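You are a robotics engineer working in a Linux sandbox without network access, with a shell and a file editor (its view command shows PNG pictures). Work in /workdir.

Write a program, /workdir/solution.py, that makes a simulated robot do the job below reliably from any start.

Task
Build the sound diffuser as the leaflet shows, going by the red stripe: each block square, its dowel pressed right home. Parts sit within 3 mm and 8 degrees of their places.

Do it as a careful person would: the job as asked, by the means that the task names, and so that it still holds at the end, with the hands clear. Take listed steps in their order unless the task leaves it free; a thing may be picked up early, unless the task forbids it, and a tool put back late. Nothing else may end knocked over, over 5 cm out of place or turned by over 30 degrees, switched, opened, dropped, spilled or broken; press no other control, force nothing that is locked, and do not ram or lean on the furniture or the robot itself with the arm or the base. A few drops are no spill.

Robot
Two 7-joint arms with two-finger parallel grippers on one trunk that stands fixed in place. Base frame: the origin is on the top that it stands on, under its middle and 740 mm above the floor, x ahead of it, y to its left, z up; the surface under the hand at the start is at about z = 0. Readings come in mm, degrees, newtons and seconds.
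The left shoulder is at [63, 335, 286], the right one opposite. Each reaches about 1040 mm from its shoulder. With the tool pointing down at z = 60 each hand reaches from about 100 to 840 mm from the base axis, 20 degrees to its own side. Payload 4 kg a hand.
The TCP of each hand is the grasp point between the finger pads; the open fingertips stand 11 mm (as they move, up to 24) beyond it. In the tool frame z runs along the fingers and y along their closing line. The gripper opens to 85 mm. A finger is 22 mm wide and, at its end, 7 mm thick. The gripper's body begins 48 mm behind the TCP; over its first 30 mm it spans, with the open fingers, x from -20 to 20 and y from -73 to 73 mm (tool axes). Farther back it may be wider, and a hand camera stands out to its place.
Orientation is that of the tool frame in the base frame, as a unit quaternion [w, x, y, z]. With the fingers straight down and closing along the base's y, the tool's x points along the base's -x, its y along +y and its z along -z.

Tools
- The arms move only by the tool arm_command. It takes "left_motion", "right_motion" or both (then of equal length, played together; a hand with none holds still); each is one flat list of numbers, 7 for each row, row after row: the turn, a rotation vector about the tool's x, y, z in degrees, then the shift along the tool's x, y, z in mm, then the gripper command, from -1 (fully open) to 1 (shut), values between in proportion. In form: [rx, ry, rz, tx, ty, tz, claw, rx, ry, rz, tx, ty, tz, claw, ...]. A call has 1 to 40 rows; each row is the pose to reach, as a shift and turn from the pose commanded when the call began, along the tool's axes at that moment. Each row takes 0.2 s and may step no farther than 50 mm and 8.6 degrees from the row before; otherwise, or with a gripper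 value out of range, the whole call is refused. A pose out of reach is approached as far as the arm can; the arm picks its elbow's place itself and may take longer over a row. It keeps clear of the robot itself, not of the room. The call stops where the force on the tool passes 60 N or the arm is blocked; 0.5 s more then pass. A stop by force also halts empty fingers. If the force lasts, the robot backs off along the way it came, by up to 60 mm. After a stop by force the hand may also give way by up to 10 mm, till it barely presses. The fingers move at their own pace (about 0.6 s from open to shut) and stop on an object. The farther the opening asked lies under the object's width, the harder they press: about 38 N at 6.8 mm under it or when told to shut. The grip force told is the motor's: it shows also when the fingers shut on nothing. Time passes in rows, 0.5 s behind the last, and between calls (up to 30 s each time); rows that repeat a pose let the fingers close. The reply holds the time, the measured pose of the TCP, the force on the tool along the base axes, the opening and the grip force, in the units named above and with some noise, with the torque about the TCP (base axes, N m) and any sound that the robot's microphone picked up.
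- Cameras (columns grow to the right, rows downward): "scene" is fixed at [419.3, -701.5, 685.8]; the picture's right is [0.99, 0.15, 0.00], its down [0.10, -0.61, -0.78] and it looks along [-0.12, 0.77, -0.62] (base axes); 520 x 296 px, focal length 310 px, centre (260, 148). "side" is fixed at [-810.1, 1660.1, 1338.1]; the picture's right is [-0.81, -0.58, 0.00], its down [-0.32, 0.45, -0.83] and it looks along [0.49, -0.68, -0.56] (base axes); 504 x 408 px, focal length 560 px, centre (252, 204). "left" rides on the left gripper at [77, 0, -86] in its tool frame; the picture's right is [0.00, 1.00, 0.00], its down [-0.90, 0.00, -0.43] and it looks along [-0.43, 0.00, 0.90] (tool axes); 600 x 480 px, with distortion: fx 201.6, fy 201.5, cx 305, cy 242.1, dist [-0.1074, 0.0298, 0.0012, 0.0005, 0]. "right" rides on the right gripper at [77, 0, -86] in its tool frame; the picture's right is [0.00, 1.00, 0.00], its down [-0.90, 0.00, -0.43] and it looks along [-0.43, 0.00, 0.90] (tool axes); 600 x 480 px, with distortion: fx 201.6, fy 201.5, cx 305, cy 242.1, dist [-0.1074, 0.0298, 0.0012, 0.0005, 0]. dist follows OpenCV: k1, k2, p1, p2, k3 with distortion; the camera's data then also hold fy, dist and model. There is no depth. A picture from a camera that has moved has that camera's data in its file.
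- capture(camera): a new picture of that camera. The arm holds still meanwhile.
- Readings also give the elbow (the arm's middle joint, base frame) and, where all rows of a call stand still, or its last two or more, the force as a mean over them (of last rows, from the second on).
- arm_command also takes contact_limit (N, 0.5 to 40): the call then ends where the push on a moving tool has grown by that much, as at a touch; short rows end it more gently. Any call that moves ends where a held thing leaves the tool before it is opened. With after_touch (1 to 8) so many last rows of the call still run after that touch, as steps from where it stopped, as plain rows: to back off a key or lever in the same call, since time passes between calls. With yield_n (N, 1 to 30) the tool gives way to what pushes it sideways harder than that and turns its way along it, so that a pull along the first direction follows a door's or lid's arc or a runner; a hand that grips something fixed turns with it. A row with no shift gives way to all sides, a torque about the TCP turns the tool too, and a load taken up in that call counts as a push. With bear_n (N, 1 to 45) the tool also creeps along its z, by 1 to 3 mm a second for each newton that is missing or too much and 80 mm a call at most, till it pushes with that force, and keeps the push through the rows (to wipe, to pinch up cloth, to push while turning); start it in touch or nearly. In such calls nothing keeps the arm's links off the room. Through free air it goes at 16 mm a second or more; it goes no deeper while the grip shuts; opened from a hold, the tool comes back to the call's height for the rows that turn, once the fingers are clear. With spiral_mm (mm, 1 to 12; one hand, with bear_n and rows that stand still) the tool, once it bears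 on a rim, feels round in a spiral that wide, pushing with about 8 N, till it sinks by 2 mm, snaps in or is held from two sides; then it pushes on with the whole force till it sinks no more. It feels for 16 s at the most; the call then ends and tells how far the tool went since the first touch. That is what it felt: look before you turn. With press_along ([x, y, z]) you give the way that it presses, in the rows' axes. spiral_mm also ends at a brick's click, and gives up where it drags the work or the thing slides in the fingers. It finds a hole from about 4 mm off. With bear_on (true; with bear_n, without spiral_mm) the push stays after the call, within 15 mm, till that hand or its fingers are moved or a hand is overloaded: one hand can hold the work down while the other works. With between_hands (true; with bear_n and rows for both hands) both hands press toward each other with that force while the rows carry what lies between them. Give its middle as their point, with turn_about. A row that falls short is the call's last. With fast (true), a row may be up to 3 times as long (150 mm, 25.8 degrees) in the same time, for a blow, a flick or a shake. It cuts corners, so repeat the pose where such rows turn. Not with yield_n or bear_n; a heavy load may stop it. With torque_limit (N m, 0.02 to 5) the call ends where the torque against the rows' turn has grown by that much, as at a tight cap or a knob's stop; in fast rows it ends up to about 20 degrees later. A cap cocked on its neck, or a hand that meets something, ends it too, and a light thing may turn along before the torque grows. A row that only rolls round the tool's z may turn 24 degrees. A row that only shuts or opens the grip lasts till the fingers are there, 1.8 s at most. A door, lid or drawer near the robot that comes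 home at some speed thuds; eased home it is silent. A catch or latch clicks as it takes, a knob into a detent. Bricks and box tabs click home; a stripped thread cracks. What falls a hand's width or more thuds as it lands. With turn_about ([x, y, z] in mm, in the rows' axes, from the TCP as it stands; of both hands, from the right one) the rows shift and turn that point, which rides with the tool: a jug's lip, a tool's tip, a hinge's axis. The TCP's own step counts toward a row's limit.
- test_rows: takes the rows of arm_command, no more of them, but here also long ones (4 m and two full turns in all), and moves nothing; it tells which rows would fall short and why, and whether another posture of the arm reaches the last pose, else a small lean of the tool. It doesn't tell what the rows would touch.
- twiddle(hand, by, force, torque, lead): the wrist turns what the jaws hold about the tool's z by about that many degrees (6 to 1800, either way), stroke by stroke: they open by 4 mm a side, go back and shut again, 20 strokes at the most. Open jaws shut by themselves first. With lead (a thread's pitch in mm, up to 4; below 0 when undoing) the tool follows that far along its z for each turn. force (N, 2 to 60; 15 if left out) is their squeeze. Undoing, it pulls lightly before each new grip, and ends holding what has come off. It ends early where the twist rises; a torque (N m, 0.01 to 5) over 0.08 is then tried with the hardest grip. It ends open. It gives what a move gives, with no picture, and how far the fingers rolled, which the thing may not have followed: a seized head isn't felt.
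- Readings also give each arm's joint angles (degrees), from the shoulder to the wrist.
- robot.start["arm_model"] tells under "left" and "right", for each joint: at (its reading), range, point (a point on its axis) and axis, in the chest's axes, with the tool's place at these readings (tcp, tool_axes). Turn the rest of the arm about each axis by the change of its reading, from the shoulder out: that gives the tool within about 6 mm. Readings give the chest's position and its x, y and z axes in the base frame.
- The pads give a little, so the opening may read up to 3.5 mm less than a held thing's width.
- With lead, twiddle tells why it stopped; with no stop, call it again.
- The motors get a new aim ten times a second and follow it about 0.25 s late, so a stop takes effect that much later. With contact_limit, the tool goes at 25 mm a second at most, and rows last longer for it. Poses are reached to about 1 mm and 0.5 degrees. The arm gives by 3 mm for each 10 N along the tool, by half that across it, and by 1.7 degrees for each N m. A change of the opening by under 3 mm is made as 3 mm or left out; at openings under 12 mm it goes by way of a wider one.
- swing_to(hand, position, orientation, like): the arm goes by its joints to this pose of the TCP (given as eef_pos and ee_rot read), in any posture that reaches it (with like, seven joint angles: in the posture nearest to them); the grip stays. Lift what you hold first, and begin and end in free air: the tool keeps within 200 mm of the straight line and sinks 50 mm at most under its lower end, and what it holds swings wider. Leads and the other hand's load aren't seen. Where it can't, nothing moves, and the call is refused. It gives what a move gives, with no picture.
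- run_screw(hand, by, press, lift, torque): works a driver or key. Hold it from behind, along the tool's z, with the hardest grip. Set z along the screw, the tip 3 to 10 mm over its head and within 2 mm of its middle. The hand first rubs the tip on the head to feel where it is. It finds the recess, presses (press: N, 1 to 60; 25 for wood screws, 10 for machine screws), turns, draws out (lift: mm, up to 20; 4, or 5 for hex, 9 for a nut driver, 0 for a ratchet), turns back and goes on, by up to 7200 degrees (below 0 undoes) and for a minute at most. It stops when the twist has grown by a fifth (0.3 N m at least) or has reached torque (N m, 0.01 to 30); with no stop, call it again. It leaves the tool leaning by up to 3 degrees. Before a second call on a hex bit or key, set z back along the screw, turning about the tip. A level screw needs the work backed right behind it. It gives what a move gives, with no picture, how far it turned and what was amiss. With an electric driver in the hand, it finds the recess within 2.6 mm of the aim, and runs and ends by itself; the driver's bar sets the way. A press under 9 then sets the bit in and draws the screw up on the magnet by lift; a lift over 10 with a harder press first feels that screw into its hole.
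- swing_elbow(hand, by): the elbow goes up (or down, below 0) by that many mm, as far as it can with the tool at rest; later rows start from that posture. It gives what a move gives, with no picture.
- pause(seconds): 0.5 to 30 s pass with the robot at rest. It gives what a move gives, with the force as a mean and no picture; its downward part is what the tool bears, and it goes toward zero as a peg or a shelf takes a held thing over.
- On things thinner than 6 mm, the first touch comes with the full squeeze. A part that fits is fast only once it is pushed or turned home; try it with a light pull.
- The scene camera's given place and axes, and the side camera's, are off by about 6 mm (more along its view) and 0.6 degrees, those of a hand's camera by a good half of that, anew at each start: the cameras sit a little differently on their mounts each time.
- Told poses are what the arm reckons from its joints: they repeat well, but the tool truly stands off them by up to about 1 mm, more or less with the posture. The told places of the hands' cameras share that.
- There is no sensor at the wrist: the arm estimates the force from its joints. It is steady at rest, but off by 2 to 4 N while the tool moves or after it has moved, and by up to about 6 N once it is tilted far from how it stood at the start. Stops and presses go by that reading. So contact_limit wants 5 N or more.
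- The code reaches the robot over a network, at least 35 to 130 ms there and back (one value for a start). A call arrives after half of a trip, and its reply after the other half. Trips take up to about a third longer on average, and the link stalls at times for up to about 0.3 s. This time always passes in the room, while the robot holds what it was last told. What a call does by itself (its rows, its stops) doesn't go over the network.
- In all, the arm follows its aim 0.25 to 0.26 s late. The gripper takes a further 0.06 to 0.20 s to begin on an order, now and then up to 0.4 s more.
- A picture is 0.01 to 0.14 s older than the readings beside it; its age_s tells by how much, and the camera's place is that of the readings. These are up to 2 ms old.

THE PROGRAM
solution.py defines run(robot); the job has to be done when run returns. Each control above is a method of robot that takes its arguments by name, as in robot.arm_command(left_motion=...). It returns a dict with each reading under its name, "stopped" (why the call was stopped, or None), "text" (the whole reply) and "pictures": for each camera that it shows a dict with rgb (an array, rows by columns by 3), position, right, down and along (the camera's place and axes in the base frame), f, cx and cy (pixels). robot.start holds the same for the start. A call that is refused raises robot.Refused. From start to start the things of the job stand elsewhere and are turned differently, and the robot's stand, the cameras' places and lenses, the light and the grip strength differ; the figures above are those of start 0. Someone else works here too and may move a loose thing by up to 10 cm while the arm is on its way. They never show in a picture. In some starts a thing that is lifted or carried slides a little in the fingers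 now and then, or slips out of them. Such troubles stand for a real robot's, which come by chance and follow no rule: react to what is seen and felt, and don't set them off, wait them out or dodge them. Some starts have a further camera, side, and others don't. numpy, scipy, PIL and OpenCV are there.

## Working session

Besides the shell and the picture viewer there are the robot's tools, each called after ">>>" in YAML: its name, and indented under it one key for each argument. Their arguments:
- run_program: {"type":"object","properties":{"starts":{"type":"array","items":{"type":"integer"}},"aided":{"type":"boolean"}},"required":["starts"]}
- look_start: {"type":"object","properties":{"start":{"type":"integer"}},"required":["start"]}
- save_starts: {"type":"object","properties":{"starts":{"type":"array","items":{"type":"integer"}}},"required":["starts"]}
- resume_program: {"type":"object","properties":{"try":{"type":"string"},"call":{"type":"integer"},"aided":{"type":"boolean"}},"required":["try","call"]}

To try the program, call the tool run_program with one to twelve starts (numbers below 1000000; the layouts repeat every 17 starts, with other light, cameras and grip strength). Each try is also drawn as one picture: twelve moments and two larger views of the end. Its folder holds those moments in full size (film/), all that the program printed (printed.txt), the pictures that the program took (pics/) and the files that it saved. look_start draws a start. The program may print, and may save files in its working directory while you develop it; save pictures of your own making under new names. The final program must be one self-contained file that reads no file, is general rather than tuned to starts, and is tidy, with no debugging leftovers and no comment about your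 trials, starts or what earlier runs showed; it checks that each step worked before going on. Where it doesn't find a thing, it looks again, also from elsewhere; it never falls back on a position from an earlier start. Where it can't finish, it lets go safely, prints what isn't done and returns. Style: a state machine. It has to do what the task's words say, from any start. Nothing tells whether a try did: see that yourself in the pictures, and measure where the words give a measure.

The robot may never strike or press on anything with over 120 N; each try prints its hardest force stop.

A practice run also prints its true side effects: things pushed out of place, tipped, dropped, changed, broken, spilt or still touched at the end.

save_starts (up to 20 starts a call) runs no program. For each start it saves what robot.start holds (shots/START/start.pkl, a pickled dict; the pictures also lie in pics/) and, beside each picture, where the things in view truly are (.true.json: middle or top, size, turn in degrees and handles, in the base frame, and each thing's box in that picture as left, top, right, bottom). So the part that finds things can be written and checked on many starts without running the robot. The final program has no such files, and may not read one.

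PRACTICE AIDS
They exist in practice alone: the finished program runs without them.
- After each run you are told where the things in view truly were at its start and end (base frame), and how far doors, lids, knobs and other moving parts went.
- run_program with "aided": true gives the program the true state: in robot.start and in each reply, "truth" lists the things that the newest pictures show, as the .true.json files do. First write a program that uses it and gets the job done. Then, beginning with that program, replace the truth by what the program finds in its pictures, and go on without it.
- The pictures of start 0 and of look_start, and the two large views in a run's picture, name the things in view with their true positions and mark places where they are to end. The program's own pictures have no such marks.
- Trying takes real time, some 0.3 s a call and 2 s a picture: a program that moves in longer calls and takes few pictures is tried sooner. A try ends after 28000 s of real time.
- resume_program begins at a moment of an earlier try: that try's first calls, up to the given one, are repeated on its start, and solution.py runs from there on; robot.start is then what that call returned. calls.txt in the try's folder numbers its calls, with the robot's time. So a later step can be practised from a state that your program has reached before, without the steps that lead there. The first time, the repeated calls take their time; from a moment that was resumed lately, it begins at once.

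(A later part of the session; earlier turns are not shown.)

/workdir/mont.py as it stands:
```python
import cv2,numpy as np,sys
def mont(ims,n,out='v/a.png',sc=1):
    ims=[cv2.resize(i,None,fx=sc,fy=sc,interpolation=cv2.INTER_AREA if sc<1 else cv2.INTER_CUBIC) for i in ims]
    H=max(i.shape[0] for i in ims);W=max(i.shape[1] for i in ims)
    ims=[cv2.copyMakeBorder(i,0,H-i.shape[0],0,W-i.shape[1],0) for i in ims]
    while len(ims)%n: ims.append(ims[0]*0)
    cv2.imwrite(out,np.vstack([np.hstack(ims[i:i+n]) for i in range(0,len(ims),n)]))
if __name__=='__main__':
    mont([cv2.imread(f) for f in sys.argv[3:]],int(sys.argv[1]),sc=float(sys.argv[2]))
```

View /workdir/runs/011_start16/film.png

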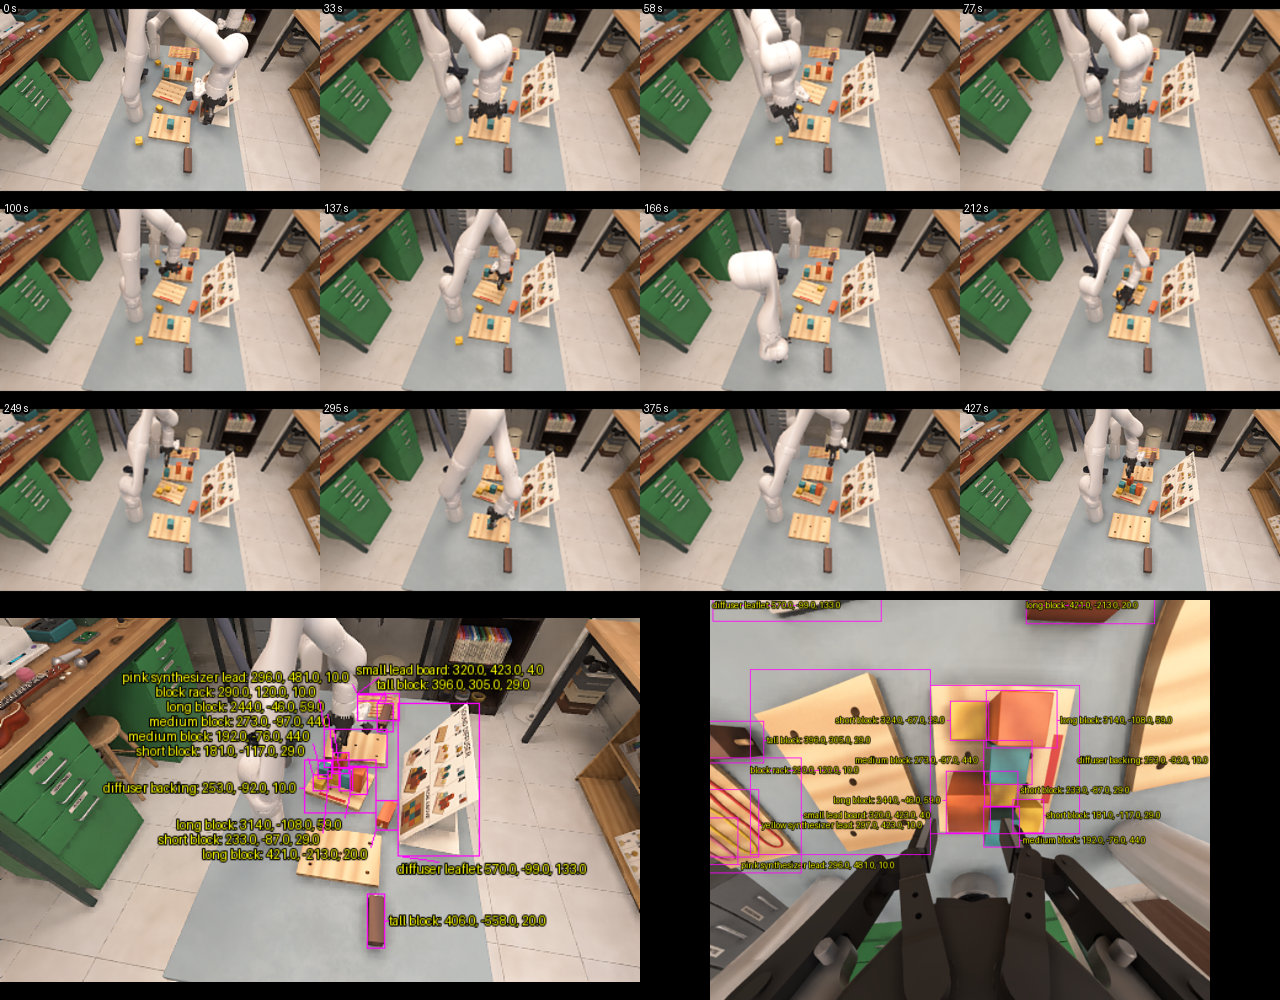

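```bash
cd /workdir && cat t_job.py; cat dev.py; ls -la --time-style=full-iso runs/011_start16/ runs/011_start16/pics | tail -n 16
```

```text
from dev import *
def show(j):
    if not j: return print('none')
    tool=j.block.pose@j.grip
    print(f"JOB {j.block.kind} {place_of(j.block.pose)} axis{j.block.pose[:3,2]} {j.arm.side} cost {j.cost:.1f} phi {np.degrees(np.arccos(np.clip(-j.grip[2,2],-1,1))):.0f} cam {j.grip[2,0]:.1f} lean {np.degrees(np.arccos(np.clip(-tool[2,2],-1,1))):.0f} open {j.opening} -> {j.placing.cell or (place_of(j.placing.goal),j.placing.goal[:3,2])}")
if __name__=='__main__':
    R=Run(sys.argv[1]);b,v=R.builder(min(R.snap,key=lambda k:abs(k-int(sys.argv[2]))));t=b.table
    for i in range(int(sys.argv[3])):
        t0=time.time();j=b.planner.next_seating(t.due) or b.planner.next_shifting(t.due);show(j);print(round(time.time()-t0))
        if j.placing.cell: t.loose.remove(j.block);t.filled.append(j.placing.cell)
        else: j.block.pose=j.placing.goal;j.block.times_shifted+=1
import os;os.environ['OMP_NUM_THREADS']=os.environ['OPENBLAS_NUM_THREADS']='1'
from lib import *
import lib,pickle,json,glob,sys,time
from mont import mont
PAL=np.array([(0,0,0),(70,70,70),(170,170,170),(150,200,230),(0,0,255),(0,255,255),(160,160,0),(0,128,255),(90,20,120)],np.uint8)
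class Run:
    def __init__(s,name):
        s.dir=sorted(glob.glob(f'runs/*{name}'))[-1];s.start,s.log,s.snap=pickle.load(open(s.dir+'/log.pkl','rb'))
        files=[f for f in sorted(glob.glob(s.dir+'/pics/*.png'),key=lambda f:int(os.path.basename(f).split('_')[0])) if '/000_' not in f]
        s.files=dict(zip([i+1 for i,l in enumerate(s.log) if l[0]=='capture'],files))
    def picture(s,n):
        f=s.files[n];p=json.load(open(f[:-3]+'json'));p['rgb']=cv2.imread(f)[...,::-1];return p
    def truth(s,n): return [t for t in s.log[n-1][2].get('truth',[]) if 'centre' in t]
    def builder(s,n):
        k=s.snap[n]
        class R: start={**s.start,**s.log[n-2][2]}
        b=Builder(R);t=b.table
        t.backing,t.leaflet,t.filled,t.loose,t.ground,t.spots=k['backing'],k['leaflet'],list(k['filled']),[Block(*x) for x in k['loose']],k['ground'],k['spots']
        for a in b.arms:
            a.mount.error=[x for x in s.snap.values() if x['side']==a.side][-1]['mount'];a.mount.calibrated=True
        b.arm=a=b.arms[k['side']=='right']
        if k['held']: a.held=Block(*k['block']);a.grip=k['grip']
        b.block=a.held or (k['block'] and min(t.loose,key=lambda x:length(place_of(x.pose)-place_of(k['block'][1])),default=None))
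        o=b.planner.other(a)
        return b,View(s.picture(n),a.mount,fingers(k['opening'])+PALM,o.boxes(o.joints)+MAST+a.kinematics.column)
def draw(v,B,sc=2,marks=(),im=None):
    im=cv2.resize(np.ascontiguousarray(v.lens['rgb'][...,::-1] if im is None else im),None,fx=sc,fy=sc,interpolation=cv2.INTER_CUBIC)
    for c in B.corners():
        for a,b in BOX_EDGES:
            u=(v.project(np.linspace(c[a],c[b],8))+.5)*sc-.5
            if abs(u).max()<900*sc: cv2.polylines(im,[np.rint(u*16).astype(np.int32)],False,(255,0,0),1,cv2.LINE_AA,4)
    m=cv2.resize((v.labels==HIDDEN).astype(np.uint8),None,fx=sc,fy=sc,interpolation=0)
    cv2.drawContours(im,cv2.findContours(m,cv2.RETR_LIST,1)[0],-1,(0,255,0),1)
    for mk in marks:
        for u in mk.pixels: cv2.circle(im,tuple(np.rint((u+.5)*sc-.5).astype(int).tolist()),2,(0,0,255),-1)
    return im
def crop(im,v,p,r,sc):
    u=np.clip(v.project(np.array([p],float))[0],r,v.size-r).astype(int);return im[(u[1]-r)*sc:(u[1]+r)*sc,(u[0]-r)*sc:(u[0]+r)*sc]
if __name__=='__main__':
    R=Run(sys.argv[1]);ims=[];mode=sys.argv[2]
    for n in map(int,sys.argv[3:]):
        n=min(R.snap,key=lambda k:abs(k-n));b,v=R.builder(n);B=b.table.boxes()+b.arm.load.at(v.tool)
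        if mode=='full': ims.append(draw(v,B,1)[:400])
        elif mode=='raw': ims.append(v.lens['rgb'][:400,:,::-1])
        elif mode=='lab': ims+=[v.lens['rgb'][:400,:,::-1],draw(v,B,1,im=PAL[v.labels])[:400]]
        else: ims.append(crop(draw(v,B,2),v,place_of(v.tool@inverse(b.arm.grip) if b.arm.held else b.block.pose),110,2))
    mont(ims,min(len(ims),2 if mode=='lab' or len(ims)==4 else 3))
-rw-r--r-- 1 agent agent    275 1970-01-01 00:00:00.000000000 +0000 208_right.json
-rw-r--r-- 1 agent agent 388264 1970-01-01 00:00:00.000000000 +0000 208_right.png
-rw-r--r-- 1 agent agent    278 1970-01-01 00:00:00.000000000 +0000 212_right.json
-rw-r--r-- 1 agent agent 387137 1970-01-01 00:00:00.000000000 +0000 212_right.png
-rw-r--r-- 1 agent agent    272 1970-01-01 00:00:00.000000000 +0000 220_right.json
-rw-r--r-- 1 agent agent 380781 1970-01-01 00:00:00.000000000 +0000 220_right.png
-rw-r--r-- 1 agent agent    271 1970-01-01 00:00:00.000000000 +0000 225_right.json
-rw-r--r-- 1 agent agent 392305 1970-01-01 00:00:00.000000000 +0000 225_right.png
-rw-r--r-- 1 agent agent    272 1970-01-01 00:00:00.000000000 +0000 230_right.json
-rw-r--r-- 1 agent agent 389878 1970-01-01 00:00:00.000000000 +0000 230_right.png
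-rw-r--r-- 1 agent agent    276 1970-01-01 00:00:00.000000000 +0000 233_right.json
-rw-r--r-- 1 agent agent 381460 1970-01-01 00:00:00.000000000 +0000 233_right.png
-rw-r--r-- 1 agent agent    275 1970-01-01 00:00:00.000000000 +0000 236_right.json
-rw-r--r-- 1 agent agent 378640 1970-01-01 00:00:00.000000000 +0000 236_right.png
-rw-r--r-- 1 agent agent    277 1970-01-01 00:00:00.000000000 +0000 247_right.json
-rw-r--r-- 1 agent agent 371124 1970-01-01 00:00:00.000000000 +0000 247_right.png
```

```bash
cd /workdir && cat src/d_view.py src/f_table.py
```

```text
# ---------------------------------------------------------------------------------- pictures

NOMINAL_MOUNT = shift(77, 0, -86) @ turn("y", -25.57) @ turn("z", 90)  # the camera on the tool
CAMERA_AXES = ("right", "down", "along")
HIDDEN, OTHER, PALE, WOOD, RED, YELLOW, TEAL, ORANGE, BROWN = range(9)
COLOUR = {"short": YELLOW, "medium": TEAL, "long": ORANGE, "tall": BROWN}


def classify(rgb):
    """A colour label for each pixel, by the ratios between its channels less the picture's cast."""
    red, green, blue = np.moveaxis(np.log(rgb + 4), -1, 0)
    warm, yellow = red - green, green - blue
    grey = (np.abs(warm) < 0.12) & (np.abs(yellow) < 0.15) & (green > 4.3) & (green < 5.4)
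    glaring = rgb[..., 0] > 245
    if grey.any():
        warm = warm - ~glaring * np.median(warm[grey])
        yellow = yellow - ~glaring * (np.median(yellow[grey]) - 0.035)
    rules = [(RED, warm - yellow > 0.5),
             (TEAL, (warm < -0.12) & (yellow < 0.3)),
             (YELLOW, (yellow > 0.42) & (yellow > warm + 0.27) & (warm > -0.1)),
             (ORANGE, (warm + 0.3 * red > 2.0) & (warm > yellow - 0.15)
              & ((warm > yellow + 0.05) | (warm > 0.6) | glaring)),
             (BROWN, (warm > 0.12) & (warm > yellow + np.minimum((red - 4.5) / 4, 0.03)) & (red < 5.3)),
             (WOOD, np.where(glaring, yellow > 0.14, (yellow > 0.17) & (warm + yellow > 0.3))),
             (PALE, green > 3.8)]
    return np.select([rule for _, rule in rules], [label for label, _ in rules],
                     OTHER).astype(np.uint8)


def sample(image, pixels):
    """The image's values at fractional pixels."""
    flat = pixels.reshape(-1, pixels.shape[-2], 2).astype(np.float32)
    parts = [cv2.remap(image, flat[i:i + 30000], None, cv2.INTER_LINEAR,
                       borderMode=cv2.BORDER_REPLICATE) for i in range(0, len(flat), 30000)]
    return np.concatenate(parts).reshape(pixels.shape[:-1] + image.shape[2:])


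@dataclass
class Mount:
    """How far a hand's camera truly sits from where it is told to be."""
    error: np.ndarray = field(default_factory=lambda: np.eye(4))
    calibrated: bool = False


class View:
    """One picture of a hand's camera, with the parts of the hand and of the robot masked."""

    def __init__(self, picture, mount, hand, screens):
        self.mount, self.lens = mount, picture
        self.told_pose = frame(picture["position"], [picture[axis] for axis in CAMERA_AXES])
        self.tool = self.told_pose @ inverse(NOMINAL_MOUNT)
        self.rgb = cv2.GaussianBlur(np.asarray(picture["rgb"], np.float32), (0, 0), 0.7)
        self.size = np.array(self.rgb.shape[1::-1])
        self.labels = classify(self.rgb)
        self.labels[self.covered_by(screens) & (self.labels < RED)] = HIDDEN
        self.labels[self.covered_by(hand.at(self.tool))] = HIDDEN
        self.labels[[0, -1]] = self.labels[:, [0, -1]] = HIDDEN

    @property
    def pose(self):
        return self.told_pose @ self.mount.error

    @property
    def eye(self):
        return place_of(self.pose)

    def project(self, points, pose=None):
        """Pixels (column, row) of points; those behind the camera fall far outside the picture."""
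        pose, lens = self.pose if pose is None else pose, self.lens
        local = (points - place_of(pose)) @ pose[:3, :3]
        depth = np.maximum(local[..., 2], 0.35 * np.hypot(local[..., 0], local[..., 1]) + 1e-6)
        x, y = local[..., 0] / depth, local[..., 1] / depth
        k1, k2, p1, p2, k3 = lens.get("dist", np.zeros(5))
        rr = x * x + y * y
        radial = 1 + rr * (k1 + rr * (k2 + rr * k3))
        column = (x * radial + 2 * p1 * x * y + p2 * (rr + 2 * x * x)) * lens["f"]
        row = (y * radial + 2 * p2 * x * y + p1 * (rr + 2 * y * y)) * lens.get("fy", lens["f"])
        return np.stack([column + lens["cx"] - 0.5, row + lens["cy"] - 0.5], -1)

    def covered_by(self, boxes):
        """The pixels that the boxes cover."""
        mask = np.zeros(self.rgb.shape[:2], np.uint8)
        corners = boxes.corners()
        edges = np.linspace(corners[:, BOX_EDGES[:, 0]], corners[:, BOX_EDGES[:, 1]], 5, axis=1)
        for points in edges.reshape(-1, 60, 3):
            ahead = points[unit(points - self.eye) @ self.pose[:3, 2] > 0.2]
            if len(ahead):
                outline = cv2.convexHull(np.rint(self.project(ahead)).astype(np.int32))
                cv2.fillConvexPoly(mask, outline, 1)
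        return mask > 0

    def label_at(self, points, labels=None):
        pixels = np.clip(np.rint(self.project(points)), 0, self.size - 1).astype(int)
        return (self.labels if labels is None else labels)[pixels[..., 1], pixels[..., 0]]

    def shows(self, points, screens):
        """Whether each point is in the picture, clear of the fingers and of the given boxes."""
        toward_eye = points + 2.0 * unit(self.eye - points)
        return (self.label_at(points) != HIDDEN) & ~screens.hide(self.eye, toward_eye)

    def agreement(self, pattern, screens):
        """The share of a pattern that shows its colours; not a number if little of it is in sight."""
        points = np.concatenate([points for points, *_ in pattern])
        right = np.concatenate([np.isin(self.label_at(points), colours)
                                for points, colours, *_ in pattern])
        seen = self.shows(points, screens)
        return right[seen].mean() if seen.mean() > 0.4 else np.nan


# ---------------------------------------------------------------------------------- edges

@dataclass
class Edges:
    """Short pieces of a body's edges: middle, half extent, and the normals of the two faces."""
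    points: np.ndarray
    extents: np.ndarray
    faces: np.ndarray

    @classmethod
    def of_lines(cls, lines, spacing):
        """From (start, end, normal, other normal) for each straight edge."""
        rows = []
        for start, end, *faces in np.array(lines, float):
            inset = 3.0 * unit(end - start)
            count = max(int(length(end - start) / spacing), 1)
            half = (end - start - 2 * inset) / (2 * count)
            rows += [(start + inset + (2 * i + 1) * half, half, faces) for i in range(count)]
        return cls(*map(np.array, zip(*rows)))

    @classmethod
    def of_outline(cls, corners, normal, spacing):
        return cls.of_lines([(a, b, normal, -normal)
                             for a, b in zip(corners, np.roll(corners, 1, 0))], spacing)

    @classmethod
    def of_box(cls, half, spacing):
        return cls.of_lines([(CORNERS[a] * half, CORNERS[b] * half, *faces)
                             for a, b, faces in zip(*BOX_EDGES.T, BOX_EDGE_FACES)], spacing)

    def __add__(self, other):
        return Edges(np.r_[self.points, other.points], np.r_[self.extents, other.extents],
                     np.r_[self.faces, other.faces])

    def __getitem__(self, chosen):
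        return Edges(self.points[chosen], self.extents[chosen], self.faces[chosen])

    def at(self, pose):
        rot = pose[:3, :3].T
        return Edges(apply(pose, self.points), self.extents @ rot, self.faces @ rot)

    def facing(self, eye):
        return (self.faces * unit(eye - self.points)[:, None]).sum(-1)

    def rounded_off(self, facing):
        """Where the edges seem to be, as they are not quite sharp."""
        shares = np.where(facing.min(1, keepdims=True) < 0, np.abs(facing[:, ::-1]), 1.0)
        corner = self.faces.sum(1)
        seeming = unit((self.faces * shares[..., None]).sum(1)) * (length(corner)[:, None] > 1)
        return replace(self, points=self.points + EDGE_RADIUS * (seeming - corner))


def box_edges():
    """A box's edges as pairs of corners, with the faces to the left and right of each."""
    pairs, faces = [], []
    for a, b in itertools.combinations(range(8), 2):
        shared = CORNERS[a] == CORNERS[b]
        if shared.sum() == 2:
            left, right = np.diag(CORNERS[a])[shared]
            forward = np.cross(left, right) @ (CORNERS[b] - CORNERS[a]) > 0
            pairs.append((a, b) if forward else (b, a))
            faces.append((left, right))
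    return np.array(pairs), np.array(faces)


BOX_EDGES, BOX_EDGE_FACES = box_edges()


def rectangle(x0, x1, y0, y1):
    return np.array([(x0, y0, 0), (x1, y0, 0), (x1, y1, 0), (x0, y1, 0)], float)


@dataclass
class Marks:
    """Points of a body as found in a view; each counts along one direction of the picture."""
    view: View
    points: np.ndarray
    pixels: np.ndarray
    directions: np.ndarray
    sought: int

    def __len__(self):
        return len(self.points)

    def misses(self, pose, camera=None):
        seen_at = self.view.project(apply(pose, self.points), camera)
        return ((seen_at - self.pixels) * self.directions).sum(1)


def find_edges(view, edges, pose, screens, reach):
    """Looks for the visible edges within so many pixels of where the pose puts them."""
    facing = edges.at(pose).facing(view.eye)
    edges = edges.rounded_off(facing)
    placed = edges.at(pose)
    breadth = facing * WIDTH * view.lens["f"] / length(view.eye - placed.points)[:, None]
    sliver = ((breadth > 0.5) & (breadth < 2.5)).any(1)
    ends = view.project(placed.points[:, None] + [[-1], [1]] * placed.extents[:, None])
    along = (ends[:, 1] - ends[:, 0]) / 2
    keep = ((facing.max(1) > 0.1) & ~sliver & (length(along) > 0.5)
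            & view.shows(placed.points, screens))
    pixels, along = view.project(placed.points[keep]), along[keep]
    across = unit(along[:, ::-1] * [1, -1])
    if not keep.any():
        return Marks(view, edges.points[keep], pixels, across, 0)
    steps = np.arange(-reach - 0.75, reach + 0.8, 0.25)
    lines = pixels[:, None] + np.linspace(-0.8, 0.8, 5)[:, None] * along[:, None]
    profile = sample(view.rgb, lines[:, :, None] + steps[:, None] * across[:, None, None]).mean(1)
    slope, steps = length(profile[:, 4:] - profile[:, :-4]), steps[2:-2]
    slope = ndimage.gaussian_filter1d(slope, 1.2, axis=1, mode="nearest")
    before, peak, after, steps = slope[:, :-2], slope[:, 1:-1], slope[:, 2:], steps[1:-1]
    merit = np.where((peak >= before) & (peak > after), peak * np.exp(-(steps / reach) ** 2), 0)
    best = np.arange(len(merit)), merit.argmax(1)
    bend = np.minimum(before[best] - 2 * peak[best] + after[best], -1e-6)
    offset = steps[best[1]] + 0.125 * (before[best] - after[best]) / bend
    found = merit[best] > 2.5
    trust = np.minimum(merit[best] / 10, 1.0)
    return Marks(view, edges.points[keep][found], (pixels + offset[:, None] * across)[found],
                 (trust[:, None] * across)[found], len(found))


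def fit_pose(marks, pose, leeway, expected=None):
    """The pose that best explains the marks; leeway is how far each of its six numbers may go."""
    expected = pose if expected is None else expected
    change = to_vector(inverse(expected) @ pose)
    marks = [m for m in marks if len(m)]
    for _ in range(6 if marks else 0):
        poses = expected @ from_vector(change + np.r_[np.zeros((1, 6)), 0.01 * np.eye(6)])
        misses = np.concatenate([((m.view.project(apply(poses, m.points)) - m.pixels)
                                  * m.directions).sum(-1) for m in marks], 1)
        slopes = (misses[1:] - misses[0]) / 0.01
        weights = 1 / (0.5 ** 2 + misses[0] ** 2)
        prior = 1 / np.square(leeway)
        change -= np.linalg.solve((slopes * weights) @ slopes.T + np.diag(prior),
                                  (slopes * weights) @ misses[0] + prior * change)
    return expected @ from_vector(change)


def support(marks, pose):
    """The share of all that was sought which was found right where the pose puts it."""
    found = sum(np.sum(np.abs(m.misses(pose)) < 0.8) for m in marks)
    return found / (sum(m.sought for m in marks) + 2)


# ---------------------------------------------------------------------------------- the map

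CELL = 4.0
MAP_X, MAP_Y = np.arange(-60, 740, CELL), np.arange(-820, 820, CELL)
MAP_POINTS = np.stack(np.meshgrid(MAP_X, MAP_Y, [0.0], indexing="ij"), -1)[:, :, 0]
MAP_SHAPE = MAP_POINTS.shape[:2]


def map_cells(points):
    cells = np.rint((points[..., :2] - [MAP_X[0], MAP_Y[0]]) / CELL).astype(int)
    return tuple(np.moveaxis(np.clip(cells, 0, np.array(MAP_SHAPE) - 1), -1, 0))


class Overhead:
    """Several views laid onto level planes over the table."""

    def __init__(self, views):
        self.views, self.planes = views, {}

    def labels(self, height):
        if height not in self.planes:
            points = MAP_POINTS + height * UP
            self.planes[height] = np.array([view.label_at(points) for view in self.views])
        return self.planes[height]

    def share(self, height, colours):
        """For each cell, the share of the views that show one of the colours there."""
        labels = self.labels(height)
        seen = (labels != HIDDEN).sum(0) + 0.3
        return (np.isin(labels, colours).sum(0) / seen).astype(np.float32)

    def match(self, pattern, yaws):
        """The best place for a pattern of (points at one height, colours, weight), and its score."""
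        border = 80
        layers = [(points, np.pad(cv2.blur(self.share(points[0, 2], colours), (2, 2)), border)
                   * np.float32(weight / len(points))) for points, colours, weight in pattern]
        best = -1.0, None
        for yaw in yaws:
            score = np.zeros(MAP_SHAPE, np.float32)
            for points, layer in layers:
                for i, j, _ in np.rint(apply(turn("z", yaw), points) / CELL + 0.5).astype(int) + border:
                    score += layer[i:i + len(MAP_X), j:j + len(MAP_Y)]
            if score.max() > best[0]:
                best = score.max(), shift(*MAP_POINTS.reshape(-1, 3)[score.argmax()]) @ turn("z", yaw)
        return best[1], best[0] / sum(weight for *_, weight in pattern)


def placed(pattern, pose):
    return [(apply(pose, points), *rest) for points, *rest in pattern]


def grid(xs, ys, z=0.0):
    return np.array(list(itertools.product(xs, ys, [z])), float)


# ---------------------------------------------------------------------------------- the table

@dataclass
class Table:
    """What is known of the things on the table."""
    backing: np.ndarray = None
    leaflet: np.ndarray = None
    loose: list = field(default_factory=list)
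    filled: list = field(default_factory=list)
    # The height to keep above at each cell of the map, and where a block could be laid down.
    ground: np.ndarray = field(default_factory=lambda: np.full(MAP_SHAPE, UNSEEN_HEIGHT))
    spots: np.ndarray = field(default_factory=lambda: np.zeros((0, 3)))

    @property
    def board(self):
        return Boxes(shift(z=-BACKING_HALF[2])[None], BACKING_HALF[None]).at(self.backing)

    @property
    def seated(self):
        return seated_blocks(self.backing, self.filled)

    def open_cells(self, kind):
        return [cell for cell in PLAN if PLAN[cell] == kind and cell not in self.filled]

    def loose_of(self, kind):
        return [block for block in self.loose if block.kind == kind]

    @property
    def due(self):
        """The kind of block whose turn it is."""
        return next((kind for kind in HEIGHT if self.open_cells(kind)), None)

    def missing(self, held):
        return {kind: len(self.open_cells(kind)) - len(self.loose_of(kind))
                - (held is not None and held.kind == kind) for kind in HEIGHT}

    def way_down(self, cell):
        """Shifts from a seat by which a block comes down, keeping off each neighbour's top edge."""
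        stops = []
        for kind, height in reversed(HEIGHT.items()):
            offsets = np.array([cell] + [other for other in self.filled if PLAN[other] == kind]) - cell
            offsets = offsets[np.abs(offsets).max(1) <= 1]
            if len(offsets) > 1:
                aside = self.backing[:3, :2] @ -np.sign(offsets.T @ (3 - np.abs(offsets).sum(1)))
                stops += [aside + (height + 9) * UP, aside + (height - 6) * UP]
        return shift(*np.transpose(stops + [(DOWEL_LENGTH + 5) * UP]))

    def cell_under(self, block):
        """The open cell of its kind in which a block stands square, home or not."""
        for cell in self.open_cells(block.kind):
            off = inverse(seat(self.backing, cell)) @ block.pose
            if (length(off[:2, 3]) < 5 and off[2, 3] < DOWEL_LENGTH - 3 and off[2, 2] > 0.99
                    and abs((yaw_of(off) + 45) % 90 - 45) < 8):
                return cell
        return None

    def boxes(self, without=()):
        if self.backing is None:
            return Boxes()
        loose = [block.boxes for block in self.loose if block not in without]
        return sum(loose, self.board + bodies(self.seated) + leaflet_boxes(self.leaflet))

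    def find_fixtures(self, views):
        overhead = Overhead(views)
        backing, leaflet = find_backing(overhead, self.filled), find_leaflet(overhead)
        if backing is None or leaflet is None:
            return False
        self.backing, self.leaflet = refine_backing(views, backing, self.filled, Boxes())[1], leaflet
        self.ground = np.minimum(self.ground, BOARD_TOP + HEIGHT["tall"])
        return True

    def calibrate(self, views):
        backing = calibrate(views, self.backing, Boxes()) if views else None
        if backing is not None:
            self.backing = backing
        return backing is not None

    def find_loose(self, views, arms, rng):
        bases = MAST + arms[0].kinematics.column + arms[1].kinematics.column
        before, self.loose = self.loose, []
        wanted = self.missing(arms[0].held or arms[1].held)
        self.loose = find_blocks(views, wanted, self.screens() + bases, rng)
        for block in self.loose:
            orient_block(block, self.screens(block))
            block.times_shifted = sum(old.times_shifted for old in before
                                      if length(place_of(old.pose) - place_of(block.pose)) < 25)
        self.map_ground(views, bases)

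    def screens(self, block=None):
        """All that may hide a block or the backing from a camera."""
        others = [other for other in self.loose if other is not block]
        return bodies(self.seated + others) + leaflet_boxes(self.leaflet)[:1]

    def confirm(self, view, arm):
        """Checks that the things near enough to be seen well are where they were."""
        things = [(f"a {block.kind} block", block.pose, block.pattern, self.screens(block), 0.4)
                  for block in self.loose]
        things += [("the backing", self.backing, placed(backing_pattern(self.filled), self.backing),
                    self.screens(), 0.7),
                   ("the leaflet", self.leaflet, placed(leaflet_pattern(), self.leaflet),
                    self.screens(), 0.55)]
        for name, pose, pattern, screens, least in things:
            sight = view.eye - place_of(pose)
            if length(sight) < 450 and unit(sight)[2] > 0.25:
                share = view.agreement(pattern, screens + arm.load.at(view.tool).grown(2.0))
                if share < 0.85: note("confirm", name, place_of(pose), share)
                if share < least:
                    raise Hindered(f"{name} is not where it was")

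    def track_backing(self, view, arm):
        screens = bodies(self.loose) + arm.load.at(view.tool).grown(1.0)
        fit, pose = refine_backing([view], self.backing, self.filled, screens)
        if fit < 0.4:
            raise Hindered("the backing does not show as it should")
        self.backing = pose

    def shows_seated(self, block, cell, view):
        """Whether the view shows the block square on the backing at a cell."""
        home = seat(self.backing, cell)
        fit, pose = refine_block(block, home, [view], self.screens(block), (1, 1, 1, 0.3, 0.3, 4))
        off = to_vector(inverse(home) @ pose)
        note("seated", fit, off)
        return fit > 0.5 and length(off[:3]) < 3 and length(off[3:]) < 8

    def look_closely(self, block, view, rng):
        """Corrects a loose block's pose by a view from close by."""
        screens = self.screens(block)
        block.views = [view] + block.views[:4]
        views = block.views[:3]
        nearby = climb(rating(block, [view] + views, screens), np.array(4 * [block.pose]),
                       (4, 4, 4, 5, 5, 5), 12, rng)
        fits = [refine_block(block, pose, views, screens) for pose in (block.pose, nearby)]
        fit, pose = fits[int(fits[1][0] > fits[0][0] + 0.05)]
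        note("close", block.kind, fits[0][0], fits[1][0], to_vector(inverse(block.pose) @ pose))
        if fit < 0.4:
            raise Hindered(f"the {block.kind} block does not show as it should")
        block.pose = pose
        orient_block(block, screens, trust=1.0)

    def map_ground(self, views, bases):
        """Maps the racks and other boards, and the bare spots on them and on the table."""
        things = self.boxes()
        wood, bare = np.zeros((2,) + MAP_SHAPE)
        for view in views:
            labels = np.where(view.covered_by(things.grown(3.0)), HIDDEN, view.labels)
            labels = view.label_at(MAP_POINTS + BOARD_TOP * UP, labels)
            weight = unit(view.eye - MAP_POINTS)[..., 2] ** 3
            wood += weight * np.isin(labels, (WOOD, RED, YELLOW))
            bare += weight * np.isin(labels, (PALE, OTHER))
        seen = wood + bare > 0.1
        nearest = ndimage.distance_transform_edt(~seen, return_distances=False, return_indices=True)
        boards = ndimage.binary_opening(ndimage.binary_closing(wood > bare), iterations=2)
        boards = ndimage.binary_dilation(boards, iterations=4, mask=wood > bare)[tuple(nearest)]
        covered = things.distances((MAP_POINTS + 10 * UP).reshape(-1, 3)).min(0).reshape(MAP_SHAPE) < 12
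        under_backing = self.board.distances(MAP_POINTS.reshape(-1, 3))[0].reshape(MAP_SHAPE) < 4
        self.ground = BOARD_TOP * ndimage.binary_dilation(boards & ~under_backing)

        feet = np.transpose(map_cells((things + bases).corners().reshape(-1, 3)))[:, ::-1]
        on_table = cv2.fillConvexPoly(np.zeros(MAP_SHAPE, np.uint8),
                                      cv2.convexHull(feet.astype(np.int32)), 1) > 0
        free = on_table & seen & ~covered
        room = CELL * sum(ndimage.distance_transform_edt(free & level) for level in (boards, ~boards))
        spots = []
        while room.max() > 30 and len(spots) < 24:
            cell = np.unravel_index(room.argmax(), MAP_SHAPE)
            spots.append(MAP_POINTS[cell] + self.ground[cell] * UP)
            room[length(MAP_POINTS - MAP_POINTS[cell]) < 55] = 0
        self.spots = np.reshape(spots, (-1, 3))
```

```bash
cd /workdir && cat src/e_things.py
```

```text
# ---------------------------------------------------------------------------------- the leaflet

SHEET = turn("x", 90 - LEAFLET_LEAN)  # the printed face in the leaflet's frame, y up its slope
PRINT = (OTHER, WOOD, RED, YELLOW, TEAL, ORANGE, BROWN)
# For some heights up the sheet: where it is blank, and where its pictures are.
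SHEET_PATTERN = {45: ((-206, -106, 48, 57, 196, 204), (-170, -140, -65, -35, -5, 70, 110, 150, 181)),
                 75: ((-200, -120, -100, 52, 57, 196, 204), (-165, -140, -60, -25, 10, 70, 110, 181)),
                 112: ((-180, -120, -90, 30, 55, 196, 204), (-28, -8, 70, 100, 150, 181)),
                 152: ((-180, -120, -60, 0, 60, 110, 190), ()),
                 195: ((-204, -101, 110), (-175, -150, -125, 150, 170))}


def leaflet_boxes(pose):
    """The sheet, its foot and its strut."""
    side = LEAFLET_HALF_WIDTH
    return (Boxes.spanning((-side, side, 0, LEAFLET_SLOPE, -6, 0)).at(SHEET)
            + Boxes.spanning((-side, side, 2, LEAFLET_DEPTH, 0, 5),
                             (-135, 135, 80, LEAFLET_DEPTH - 10, 0, 130))).at(pose)


def leaflet_pattern():
    pattern = []
    for height, (blank, printed) in SHEET_PATTERN.items():
        for xs, colours in ((blank, (PALE,)), (printed, PRINT)):
            if xs:
                pattern.append((apply(SHEET, grid(xs, [height])).round(3), colours, len(xs)))
    return pattern


def find_leaflet(overhead):
    pose, score = overhead.match(leaflet_pattern(), np.arange(-150, -29, 2))
    if score < 0.62:
        return None
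    side = LEAFLET_HALF_WIDTH
    edges = (Edges.of_outline(rectangle(-side, side, 7, LEAFLET_SLOPE), UP, 20)
             + Edges.of_outline(rectangle(64, 188, 19, 122), UP, 8)).at(SHEET)
    for reach in (5, 3):
        marks = [find_edges(view, edges, pose, Boxes(), reach) for view in overhead.views]
        pose = fit_pose(marks, pose, (8, 8, 0.01, 0.01, 0.01, 2))
    return pose


# ---------------------------------------------------------------------------------- the blocks

@dataclass(eq=False)
class Block:
    """A block's frame lies in the middle of its body; the dowel points along -z."""
    kind: str
    pose: np.ndarray
    views: list = field(default_factory=list)
    times_shifted: int = 0
    times_pressed: int = 0

    @property
    def half(self):
        return np.array([WIDTH, WIDTH, HEIGHT[self.kind]]) / 2

    @property
    def body(self):
        return Boxes(self.pose[None], self.half[None])

    @property
    def boxes(self):
        r, foot = DOWEL_RADIUS, -self.half[2]
        return self.body + Boxes.spanning((-r, r, -r, r, foot - DOWEL_LENGTH, foot)).at(self.pose)

    @property
    def pattern(self):
        return [(apply(self.pose, LATTICE * (self.half - 7)), (COLOUR[self.kind],))]


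def bodies(blocks):
    return sum((block.body for block in blocks), Boxes())


class Silhouette:
    """Rates poses of a block by how much of its colour, and how little else, they cover in a view."""

    def __init__(self, view, block, screens):
        self.view, self.half, labels = view, block.half, view.labels
        around = place_of(block.pose) + CORNERS * (block.half[2] + 25)
        pixels = view.project(around)
        self.origin = np.clip(pixels.min(0), 0, view.size - 2).astype(int)
        end = np.clip(pixels.max(0), self.origin + 2, view.size).astype(int)
        worth = np.where(labels >= YELLOW, -0.3, -1.0)
        own = labels == COLOUR[block.kind]
        worth[own] = np.where(view.covered_by(screens)[own], 0.0, 1.0)
        in_front = screens.crossings(view.eye, block.body.grown(-8.0).corners()[0]).any(1)
        worth[(labels == HIDDEN) | view.covered_by(screens[in_front])] = 0.0
        worth = worth[self.origin[1]:end[1], self.origin[0]:end[0]].astype(np.float32)
        self.running_sum = np.cumsum(cv2.GaussianBlur(worth, (0, 0), 1.0), 1)
        toward = unit(view.eye - place_of(block.pose))
        a = unit(np.cross(toward, [0.6, 0.8, 0.01]))
        patch = view.project(place_of(block.pose) + np.array([0 * a, a, np.cross(toward, a)]))
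        usual_area = (WIDTH + 2 * HEIGHT[block.kind]) * WIDTH / 2
        self.scale = 1 / max(abs(np.linalg.det(patch[1:] - patch[0])) * usual_area, 1.0)

    def rate(self, poses):
        """For each pose the worth of the pixels in its outline, summed along that outline."""
        corners = self.view.project(apply(poses, CORNERS * self.half)) - self.origin
        eye = ((self.view.eye - place_of(poses))[:, None] @ poses[:, :3, :3])[:, 0]
        facing = (np.einsum("efk,nk->nef", BOX_EDGE_FACES, eye)
                  > np.abs(BOX_EDGE_FACES) @ self.half)
        sense = facing[..., 1] * 1.0 - facing[..., 0]
        pose, edge = np.nonzero(sense)
        start = corners[pose, BOX_EDGES[edge, 0]].astype(np.float32)
        run = corners[pose, BOX_EDGES[edge, 1]].astype(np.float32) - start
        rise = sense[pose, edge] * run[:, 1] * self.scale
        steps = (np.arange(10, dtype=np.float32)[:, None] + 0.5) / 10
        sums = sample(self.running_sum, (start - np.float32([0.5, 0]))[:, None] + steps * run[:, None])
        return np.bincount(pose, sums.mean(1) * rise, len(poses))


def climb(rate, poses, spread, rounds, rng, tries=24):
    """Random hill climbing from several poses at once, keeping fewer of them as it goes."""
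    for left in range(rounds, 0, -1):
        steps = rng.normal(size=(len(poses), tries, 6)) * spread
        steps *= rng.random((len(poses), tries, 6)) < 0.6
        steps[:, 0] = 0
        trials = poses[:, None] @ from_vector(steps)
        scores = rate(trials.reshape(-1, 4, 4)).reshape(len(poses), tries)
        order = np.argsort(-scores.max(1))[:max(int(0.75 * len(poses)), 6)]
        poses = trials[order, scores.argmax(1)[order]]
        spread = np.multiply(spread, 0.15 ** (1 / rounds))
    return poses[0]


def rating(block, views, screens):
    """A function that rates poses of the block by its silhouettes."""
    silhouettes = [Silhouette(view, block, screens) for view in views]

    def rate(poses):
        lowest = poses[:, 2, 3] - np.abs(poses[:, 2, :3]) @ block.half
        return np.mean([s.rate(poses) for s in silhouettes], 0) - 0.02 * np.maximum(-2 - lowest, 0)

    return rate


def search_block(block, screens, rng):
    """The pose of a block whose place is roughly known."""
    rate = rating(block, block.views, screens)
    starts = [turn("z", yaw) for yaw in range(0, 90, 22)]
    starts += [turn("z", yaw) @ turn("x", 90) for yaw in range(0, 180, 15)]
    starts += [turn("z", yaw) @ turn("x", 42) @ turn("z", roll)
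               for yaw in range(0, 360, 30) for roll in (0, 45)]
    poses = shift(*place_of(block.pose)) @ np.array(starts)
    best = climb(rate, poses, (6, 6, 7, 10, 10, 14), 12, rng)
    if block.kind == "short":
        others = [best @ turn("x", 90), best @ turn("y", 90)]
    else:
        others = [best @ turn("z", 30), best @ turn("z", -30)]
    return climb(rate, np.array(2 * [best, *others]), (2, 2, 2, 4, 4, 6), 10, rng)


def refine_block(block, pose, views, screens, leeway=(4, 4, 4, 6, 6, 6)):
    """How well the block's edges fit near a pose, and the pose at which they fit best."""
    edges, expected = Edges.of_box(block.half, 7), pose
    for reach in (3.5, 2.5, 1.5):
        marks = [find_edges(view, edges, pose, screens, reach) for view in views]
        pose = fit_pose(marks, pose, leeway, expected)
    return support(marks, pose), pose


def find_grip(view, kind, grip):
    """The tool's pose in the frame of the block it holds, which can only slide between the pads."""
    view = View(view.lens, view.mount, PALM, Boxes())
    block = Block(kind, view.tool @ inverse(grip))
    pads = fingers(WIDTH - 3).at(view.tool)
    tip = -block.half[2] - DOWEL_LENGTH
    edges = Edges.of_box(block.half, 5) + Edges.of_lines(
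        [((x, -5, tip), (x, 5, tip), (np.sign(x), 0, 0), -UP) for x in (DOWEL_RADIUS, -DOWEL_RADIUS)], 2)
    rate = rating(block, [view], Boxes())

    def fitted(pose):
        for reach in (4.0, 2.5, 1.5, 1.5):
            marks = find_edges(view, edges, pose, pads + Block(kind, pose).body.grown(-0.5), reach)
            pose = fit_pose([marks], pose, (10, 0.7, 10, 0.5, 10, 0.5), block.pose)
        found = np.exp(-(marks.misses(pose) / P[0]) ** 2) @ length(marks.directions)
        slide = length(to_vector(inverse(block.pose) @ pose))
        return found - P[1] * marks.sought + P[2] * rate(pose[None])[0] - P[3] * np.sqrt(slide), pose

    steps = np.arange(-22, 23, 2.0)
    slides = (view.tool @ shift(steps[:, None], 0, steps).reshape(-1, 4, 4)
              @ turn("y", np.arange(-36, 37, 4))[:, None] @ inverse(grip))
    guesses = [block.pose] + [poses[rate(poses).argmax()] for poses in slides]
    merit, pose = max(map(fitted, guesses), key=lambda fit: fit[0])
    note("grip", merit, to_vector(inverse(block.pose) @ pose))
    return inverse(pose) @ view.tool
P=[0.6,0.5,20,1.0]


def dowel_evidence(block, pose, screens):
    """Above zero where the views show a dowel as the pose has it, below zero where they show none."""
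    axis = apply(pose, np.outer(-block.half[2] - np.array([2.0, 5.0, 8.0, 11.0]), UP))
    screens = screens + block.body.grown(1.0)
    evidence = 0.0
    for view in block.views:
        aside = 2.3 * DOWEL_RADIUS * unit(np.cross(pose[:3, 2], view.eye - axis))
        points = np.array([axis, axis + aside, axis - aside])
        seen = view.shows(points.reshape(-1, 3), screens).reshape(3, -1).all(0)
        middle, left, right = np.log(sample(view.rgb, view.project(points)) + 10)
        contrast = np.minimum(length(middle - left), length(middle - right))
        labels = view.label_at(points)
        on_block = (labels[1:] == COLOUR[block.kind]).all(0)
        on_wood = (labels[1:] == WOOD).any(0)
        wooden = on_block | np.isin(labels[0], (WOOD, YELLOW))
        vote = np.clip(np.where(wooden, contrast, 0) / 0.13 - 1, -1, 1)
        weight = np.where(on_block, 1.0, np.where(on_wood, 0.1, 0.5))
        evidence += (vote * weight * seen).mean() * min(350 / length(view.eye - axis[0]), 2.0) ** 2
    return evidence


def orient_block(block, screens, trust=0.0):
    """Turns the block's frame over if its views show the dowel at the other end."""
    flipped = block.pose @ turn("x", 180)
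    if dowel_evidence(block, flipped, screens) > dowel_evidence(block, block.pose, screens) + trust:
        block.pose = flipped


VOXELS = MAP_POINTS[::2, ::2, None] + np.arange(12.0, 190.0, 2 * CELL)[:, None] * UP


def find_blocks(views, wanted, known, rng):
    """Finds up to so many blocks of each kind apart from the known boxes, where the views agree."""
    voxels = VOXELS.reshape(-1, 3)
    labels = np.array([view.label_at(voxels) for view in views])
    plain, coloured = (labels != HIDDEN) & (labels < YELLOW), (labels >= YELLOW).sum(0)
    found = []
    for kind, count in wanted.items():
        hits = (labels == COLOUR[kind]).sum(0)
        near = np.flatnonzero(hits >= 2)
        near = near[known.distances(voxels[near]).min(0) > 8]
        against = sum(row[near] & ~known.hide(view.eye, voxels[near]) for view, row in zip(views, plain))
        votes = np.zeros(len(voxels))
        votes[near] = hits[near] / (0.6 * hits[near] + 0.4 * coloured[near] + against + 0.7)
        candidates = {}
        for _ in range(count + 4):
            smooth = ndimage.gaussian_filter(votes.reshape(VOXELS.shape[:3]) ** 2, 1.3).ravel()
            if smooth.max() < 0.15 or sum(merit > 0.6 for merit in candidates.values()) >= count:
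                break
            seed = voxels[smooth.argmax()]
            votes[near[length(voxels[near] - seed) < 25]] = 0
            screens = known + bodies(found + list(candidates))
            block, merit = block_at(seed, kind, views, screens, rng)
            note("block", kind, place_of(block.pose), merit, len(block.views))
            if merit > 0.35:
                candidates[block] = merit
                votes[near[block.body.distances(voxels[near])[0] < 14]] = 0
        found += sorted(candidates, key=candidates.get, reverse=True)[:count]
    return found


def block_at(place, kind, views, screens, rng):
    """The block that fits best around a place, and how well (0 to 1)."""
    views = sorted((view for view in views if view.shows(place[None], screens)[0]),
                   key=lambda view: length(view.eye - place))
    block = Block(kind, shift(*place), views[:6])
    if len(views) < 2:
        return block, 0.0
    fit, block.pose = refine_block(block, search_block(block, screens, rng), block.views, screens)
    shares = np.array([view.agreement(block.pattern, screens) for view in views])
    if np.isfinite(shares).sum() < 2 or screens.distances(place_of(block.pose)[None]).min() < 10:
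        return block, 0.0
    return block, fit * np.nanmean(shares)


# ---------------------------------------------------------------------------------- the backing

def seat(backing, cell):
    """The pose of the block that belongs in a cell, when it is right home."""
    return backing @ shift(*HOLES[cell]) @ shift(z=HEIGHT[PLAN[cell]] / 2)


def seated_blocks(backing, cells):
    return [Block(PLAN[cell], seat(backing, cell)) for cell in cells]


def backing_pattern(filled):
    """The backing's stripe, its rim and the blocks that are in it."""
    x, y, _ = BACKING_HALF - 7
    rim = np.r_[grid((-x, x), np.linspace(-y, y, 9)), grid(np.linspace(-x, x, 9), [y]),
                grid((-80, -60, 60, 80), [STRIPE_Y])]
    pattern = [(grid(np.linspace(-44, 44, 9), [STRIPE_Y]), (RED,), 1.0), (rim, (WOOD,), 1.0)]
    for cell in filled:
        top = HOLES[cell] + grid((-13, 13), (-13, 13), HEIGHT[PLAN[cell]])
        pattern.append((top, (COLOUR[PLAN[cell]],), 0.25))
    return pattern


def find_backing(overhead, filled):
    x, y, _ = BACKING_HALF + 15
    around = np.r_[grid((-x, x), np.linspace(-y, y, 5)), grid(np.linspace(-x, x, 5), (-y, y))]
    pattern = backing_pattern(filled) + [(around, (PALE,), 0.3)]
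    pose, score = overhead.match(placed(pattern, shift(z=BOARD_TOP)), np.arange(0, 360, 3))
    note("rough backing", place_of(pose), yaw_of(pose), score)
    return pose @ shift(z=BOARD_TOP) if score > 0.5 else None


def find_holes(view, pose, cells, screens, reach):
    """The middles of the backing's open holes, within so many mm of where the pose puts them."""
    steps = np.arange(-reach - 7, reach + 7.1, 0.5)
    patch = grid(steps, steps).reshape(len(steps), len(steps), 3)
    points, pixels, sought = [], [], 0
    for hole in (HOLES[cell] for cell in cells):
        rim = apply(pose, hole + rectangle(-6, 6, -6, 6))
        if not view.shows(rim, screens).all() or unit(view.eye - rim[0])[2] < 0.55:
            continue
        sought += 2
        light = sample(view.rgb, view.project(apply(pose, hole + patch)))[..., 0]
        dark = 1 - light / max(np.percentile(light, 65), 1.0)
        spot = cv2.GaussianBlur(dark, (0, 0), 4) - cv2.GaussianBlur(dark, (0, 0), 10)
        middle = patch.reshape(-1, 3)[np.argmax(spot * (length(patch) <= reach))]
        radius = length(patch - middle)
        ring = dark[(radius > 7.5) & (radius < 9)]
        depth = dark[radius < 2].mean() - np.median(ring)
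        if depth < 0.25 or np.ptp(ring) > 0.6 * depth:
            continue
        weight = np.clip((dark - np.median(ring)) / depth - 0.25, 0, 0.35) * (radius < 7.5)
        middle = (patch * weight[..., None]).sum((0, 1)) / weight.sum()
        points += [hole, hole]
        pixels += 2 * [view.project(apply(pose, (hole + middle)[None]))[0]]
    return Marks(view, np.reshape(points, (-1, 3)), np.reshape(pixels, (-1, 2)),
                 np.tile(1.5 * np.eye(2), (len(points) // 2, 1)), sought)


def backing_marks(view, pose, filled, screens, reach):
    """The holes and the edges of the backing and of its blocks, as found in a view."""
    (x, y, _), (a, b) = BACKING_HALF, STRIPE_HALF
    edges = (Edges.of_outline(rectangle(-x, x, -y, y), UP, 20)
             + Edges.of_outline(rectangle(-a, a, STRIPE_Y - b, STRIPE_Y + b), UP, 20))
    for block in seated_blocks(np.eye(4), filled):
        top = Edges.of_box(block.half, 18)
        edges += top[top.points[:, 2] > block.half[2] - 1].at(block.pose)
    screens = screens + bodies(seated_blocks(pose, filled))
    pixels = reach * view.lens["f"] / length(view.eye - place_of(pose))
    return [find_holes(view, pose, [cell for cell in PLAN if cell not in filled], screens, reach),
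            find_edges(view, edges, pose, screens, max(pixels, 1.5))]


def refine_backing(views, pose, filled, screens):
    """How well the backing fits within a few mm of a pose, and where it fits best."""
    expected = shift(z=BOARD_TOP - pose[2, 3]) @ pose
    for reach in (7.0, 4.0, 2.0):
        marks = [m for view in views for m in backing_marks(view, pose, filled, screens, reach)]
        pose = fit_pose(marks, pose, (3, 3, 0.3, 0.001, 0.001, 2), expected)
    note("backing", support(marks, pose), [(len(m), m.sought) for m in marks[:2]], place_of(pose), yaw_of(pose))
    return support(marks, pose), pose


def calibrate(views, backing, screens):
    """Finds how a hand's camera sits from its views of the empty backing; gives the backing's pose."""
    mount = views[0].mount

    def unpack(numbers):
        return from_vector(numbers[:6]), backing @ shift(*numbers[6:9]) @ turn("z", numbers[9])

    def misses(numbers):
        error, pose = unpack(numbers)
        seen = [m.misses(pose, m.view.told_pose @ error) / 0.6 for m in marks]
        height = (pose[2, 3] - BOARD_TOP) / 0.8
        return np.concatenate(seen + [numbers[:6] / (3, 3, 3, 0.35, 0.35, 0.35), [height]])

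    numbers, pose = np.zeros(10), backing
    for reach in (14.0, 5.0):
        marks = [find_holes(view, pose, PLAN, screens, reach) for view in views]
        marks = [m for m in marks if len(m) >= 8]
        if len(marks) < 3:
            mount.error = np.eye(4)
            return None
        numbers = least_squares(misses, numbers, loss="soft_l1", f_scale=2.0).x
        mount.error, pose = unpack(numbers)
    mount.calibrated = max(np.median(np.abs(m.misses(pose))) for m in marks) < 0.9
    note("mount", numbers, [(len(m)//2, round(float(np.median(np.abs(m.misses(pose)))),2)) for m in marks])
    if not mount.calibrated:
        mount.error = np.eye(4)
        return None
    return pose
```

```bash
cd /workdir && (timeout 500 /usr/bin/time -v python3 t_job.py 011_start16 187 3 2>&1 | grep -E "JOB|^[0-9]+$|none|Maximum res|Elapsed|Error|error" ) ; which time; cat runs/011_start16/calls.txt | tail -n 30 | tr '\n' ';'
```

```text
182 362.2 s arm_command;183 363.4 s arm_command;184 365.1 s arm_command;185 368.0 s arm_command;186 369.0 s pause;187 369.1 s capture;188 374.6 s swing_to;189 376.0 s arm_command;190 377.1 s pause;191 377.1 s capture;192 381.5 s arm_command;193 382.9 s arm_command;194 385.3 s arm_command;195 386.4 s pause;196 386.4 s capture;197 388.6 s swing_to;198 389.6 s pause;199 389.7 s capture;200 393.1 s arm_command;201 394.2 s pause;202 394.2 s capture;203 397.9 s arm_command;204 400.0 s arm_command;205 416.8 s arm_command;206 419.8 s arm_command;207 421.0 s arm_command;208 422.8 s arm_command;209 425.6 s arm_command;210 426.6 s pause;211 426.7 s capture;which: no time in (/usr/local/sbin:/usr/local/bin:/usr/sbin:/usr/bin:/sbin:/bin)
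```

```bash
cd /workdir && sed -i 's/print(round(time.time()-t0))/print(round(time.time()-t0), __import__("resource").getrusage(0).ru_maxrss\/\/1024,"MB",flush=True)/' t_job.py && timeout 550 python3 t_job.py 011_start16 187 4
```

```text
JOB long [ 313.4 -107.7   66.6] axis[ 0. -0.  1.] right cost 0.4 phi 0 cam 0.0 lean 0 open 62.0 -> (3, 1)
5 288 MB
JOB long [373.9  69.6  65.1] axis[-0. -0.  1.] right cost 1.5 phi 0 cam 0.0 lean 0 open 62.0 -> (1, 2)
3 288 MBbash:  3498 Killed                     timeout 550 python3 t_job.py 011_start16 187 4
```

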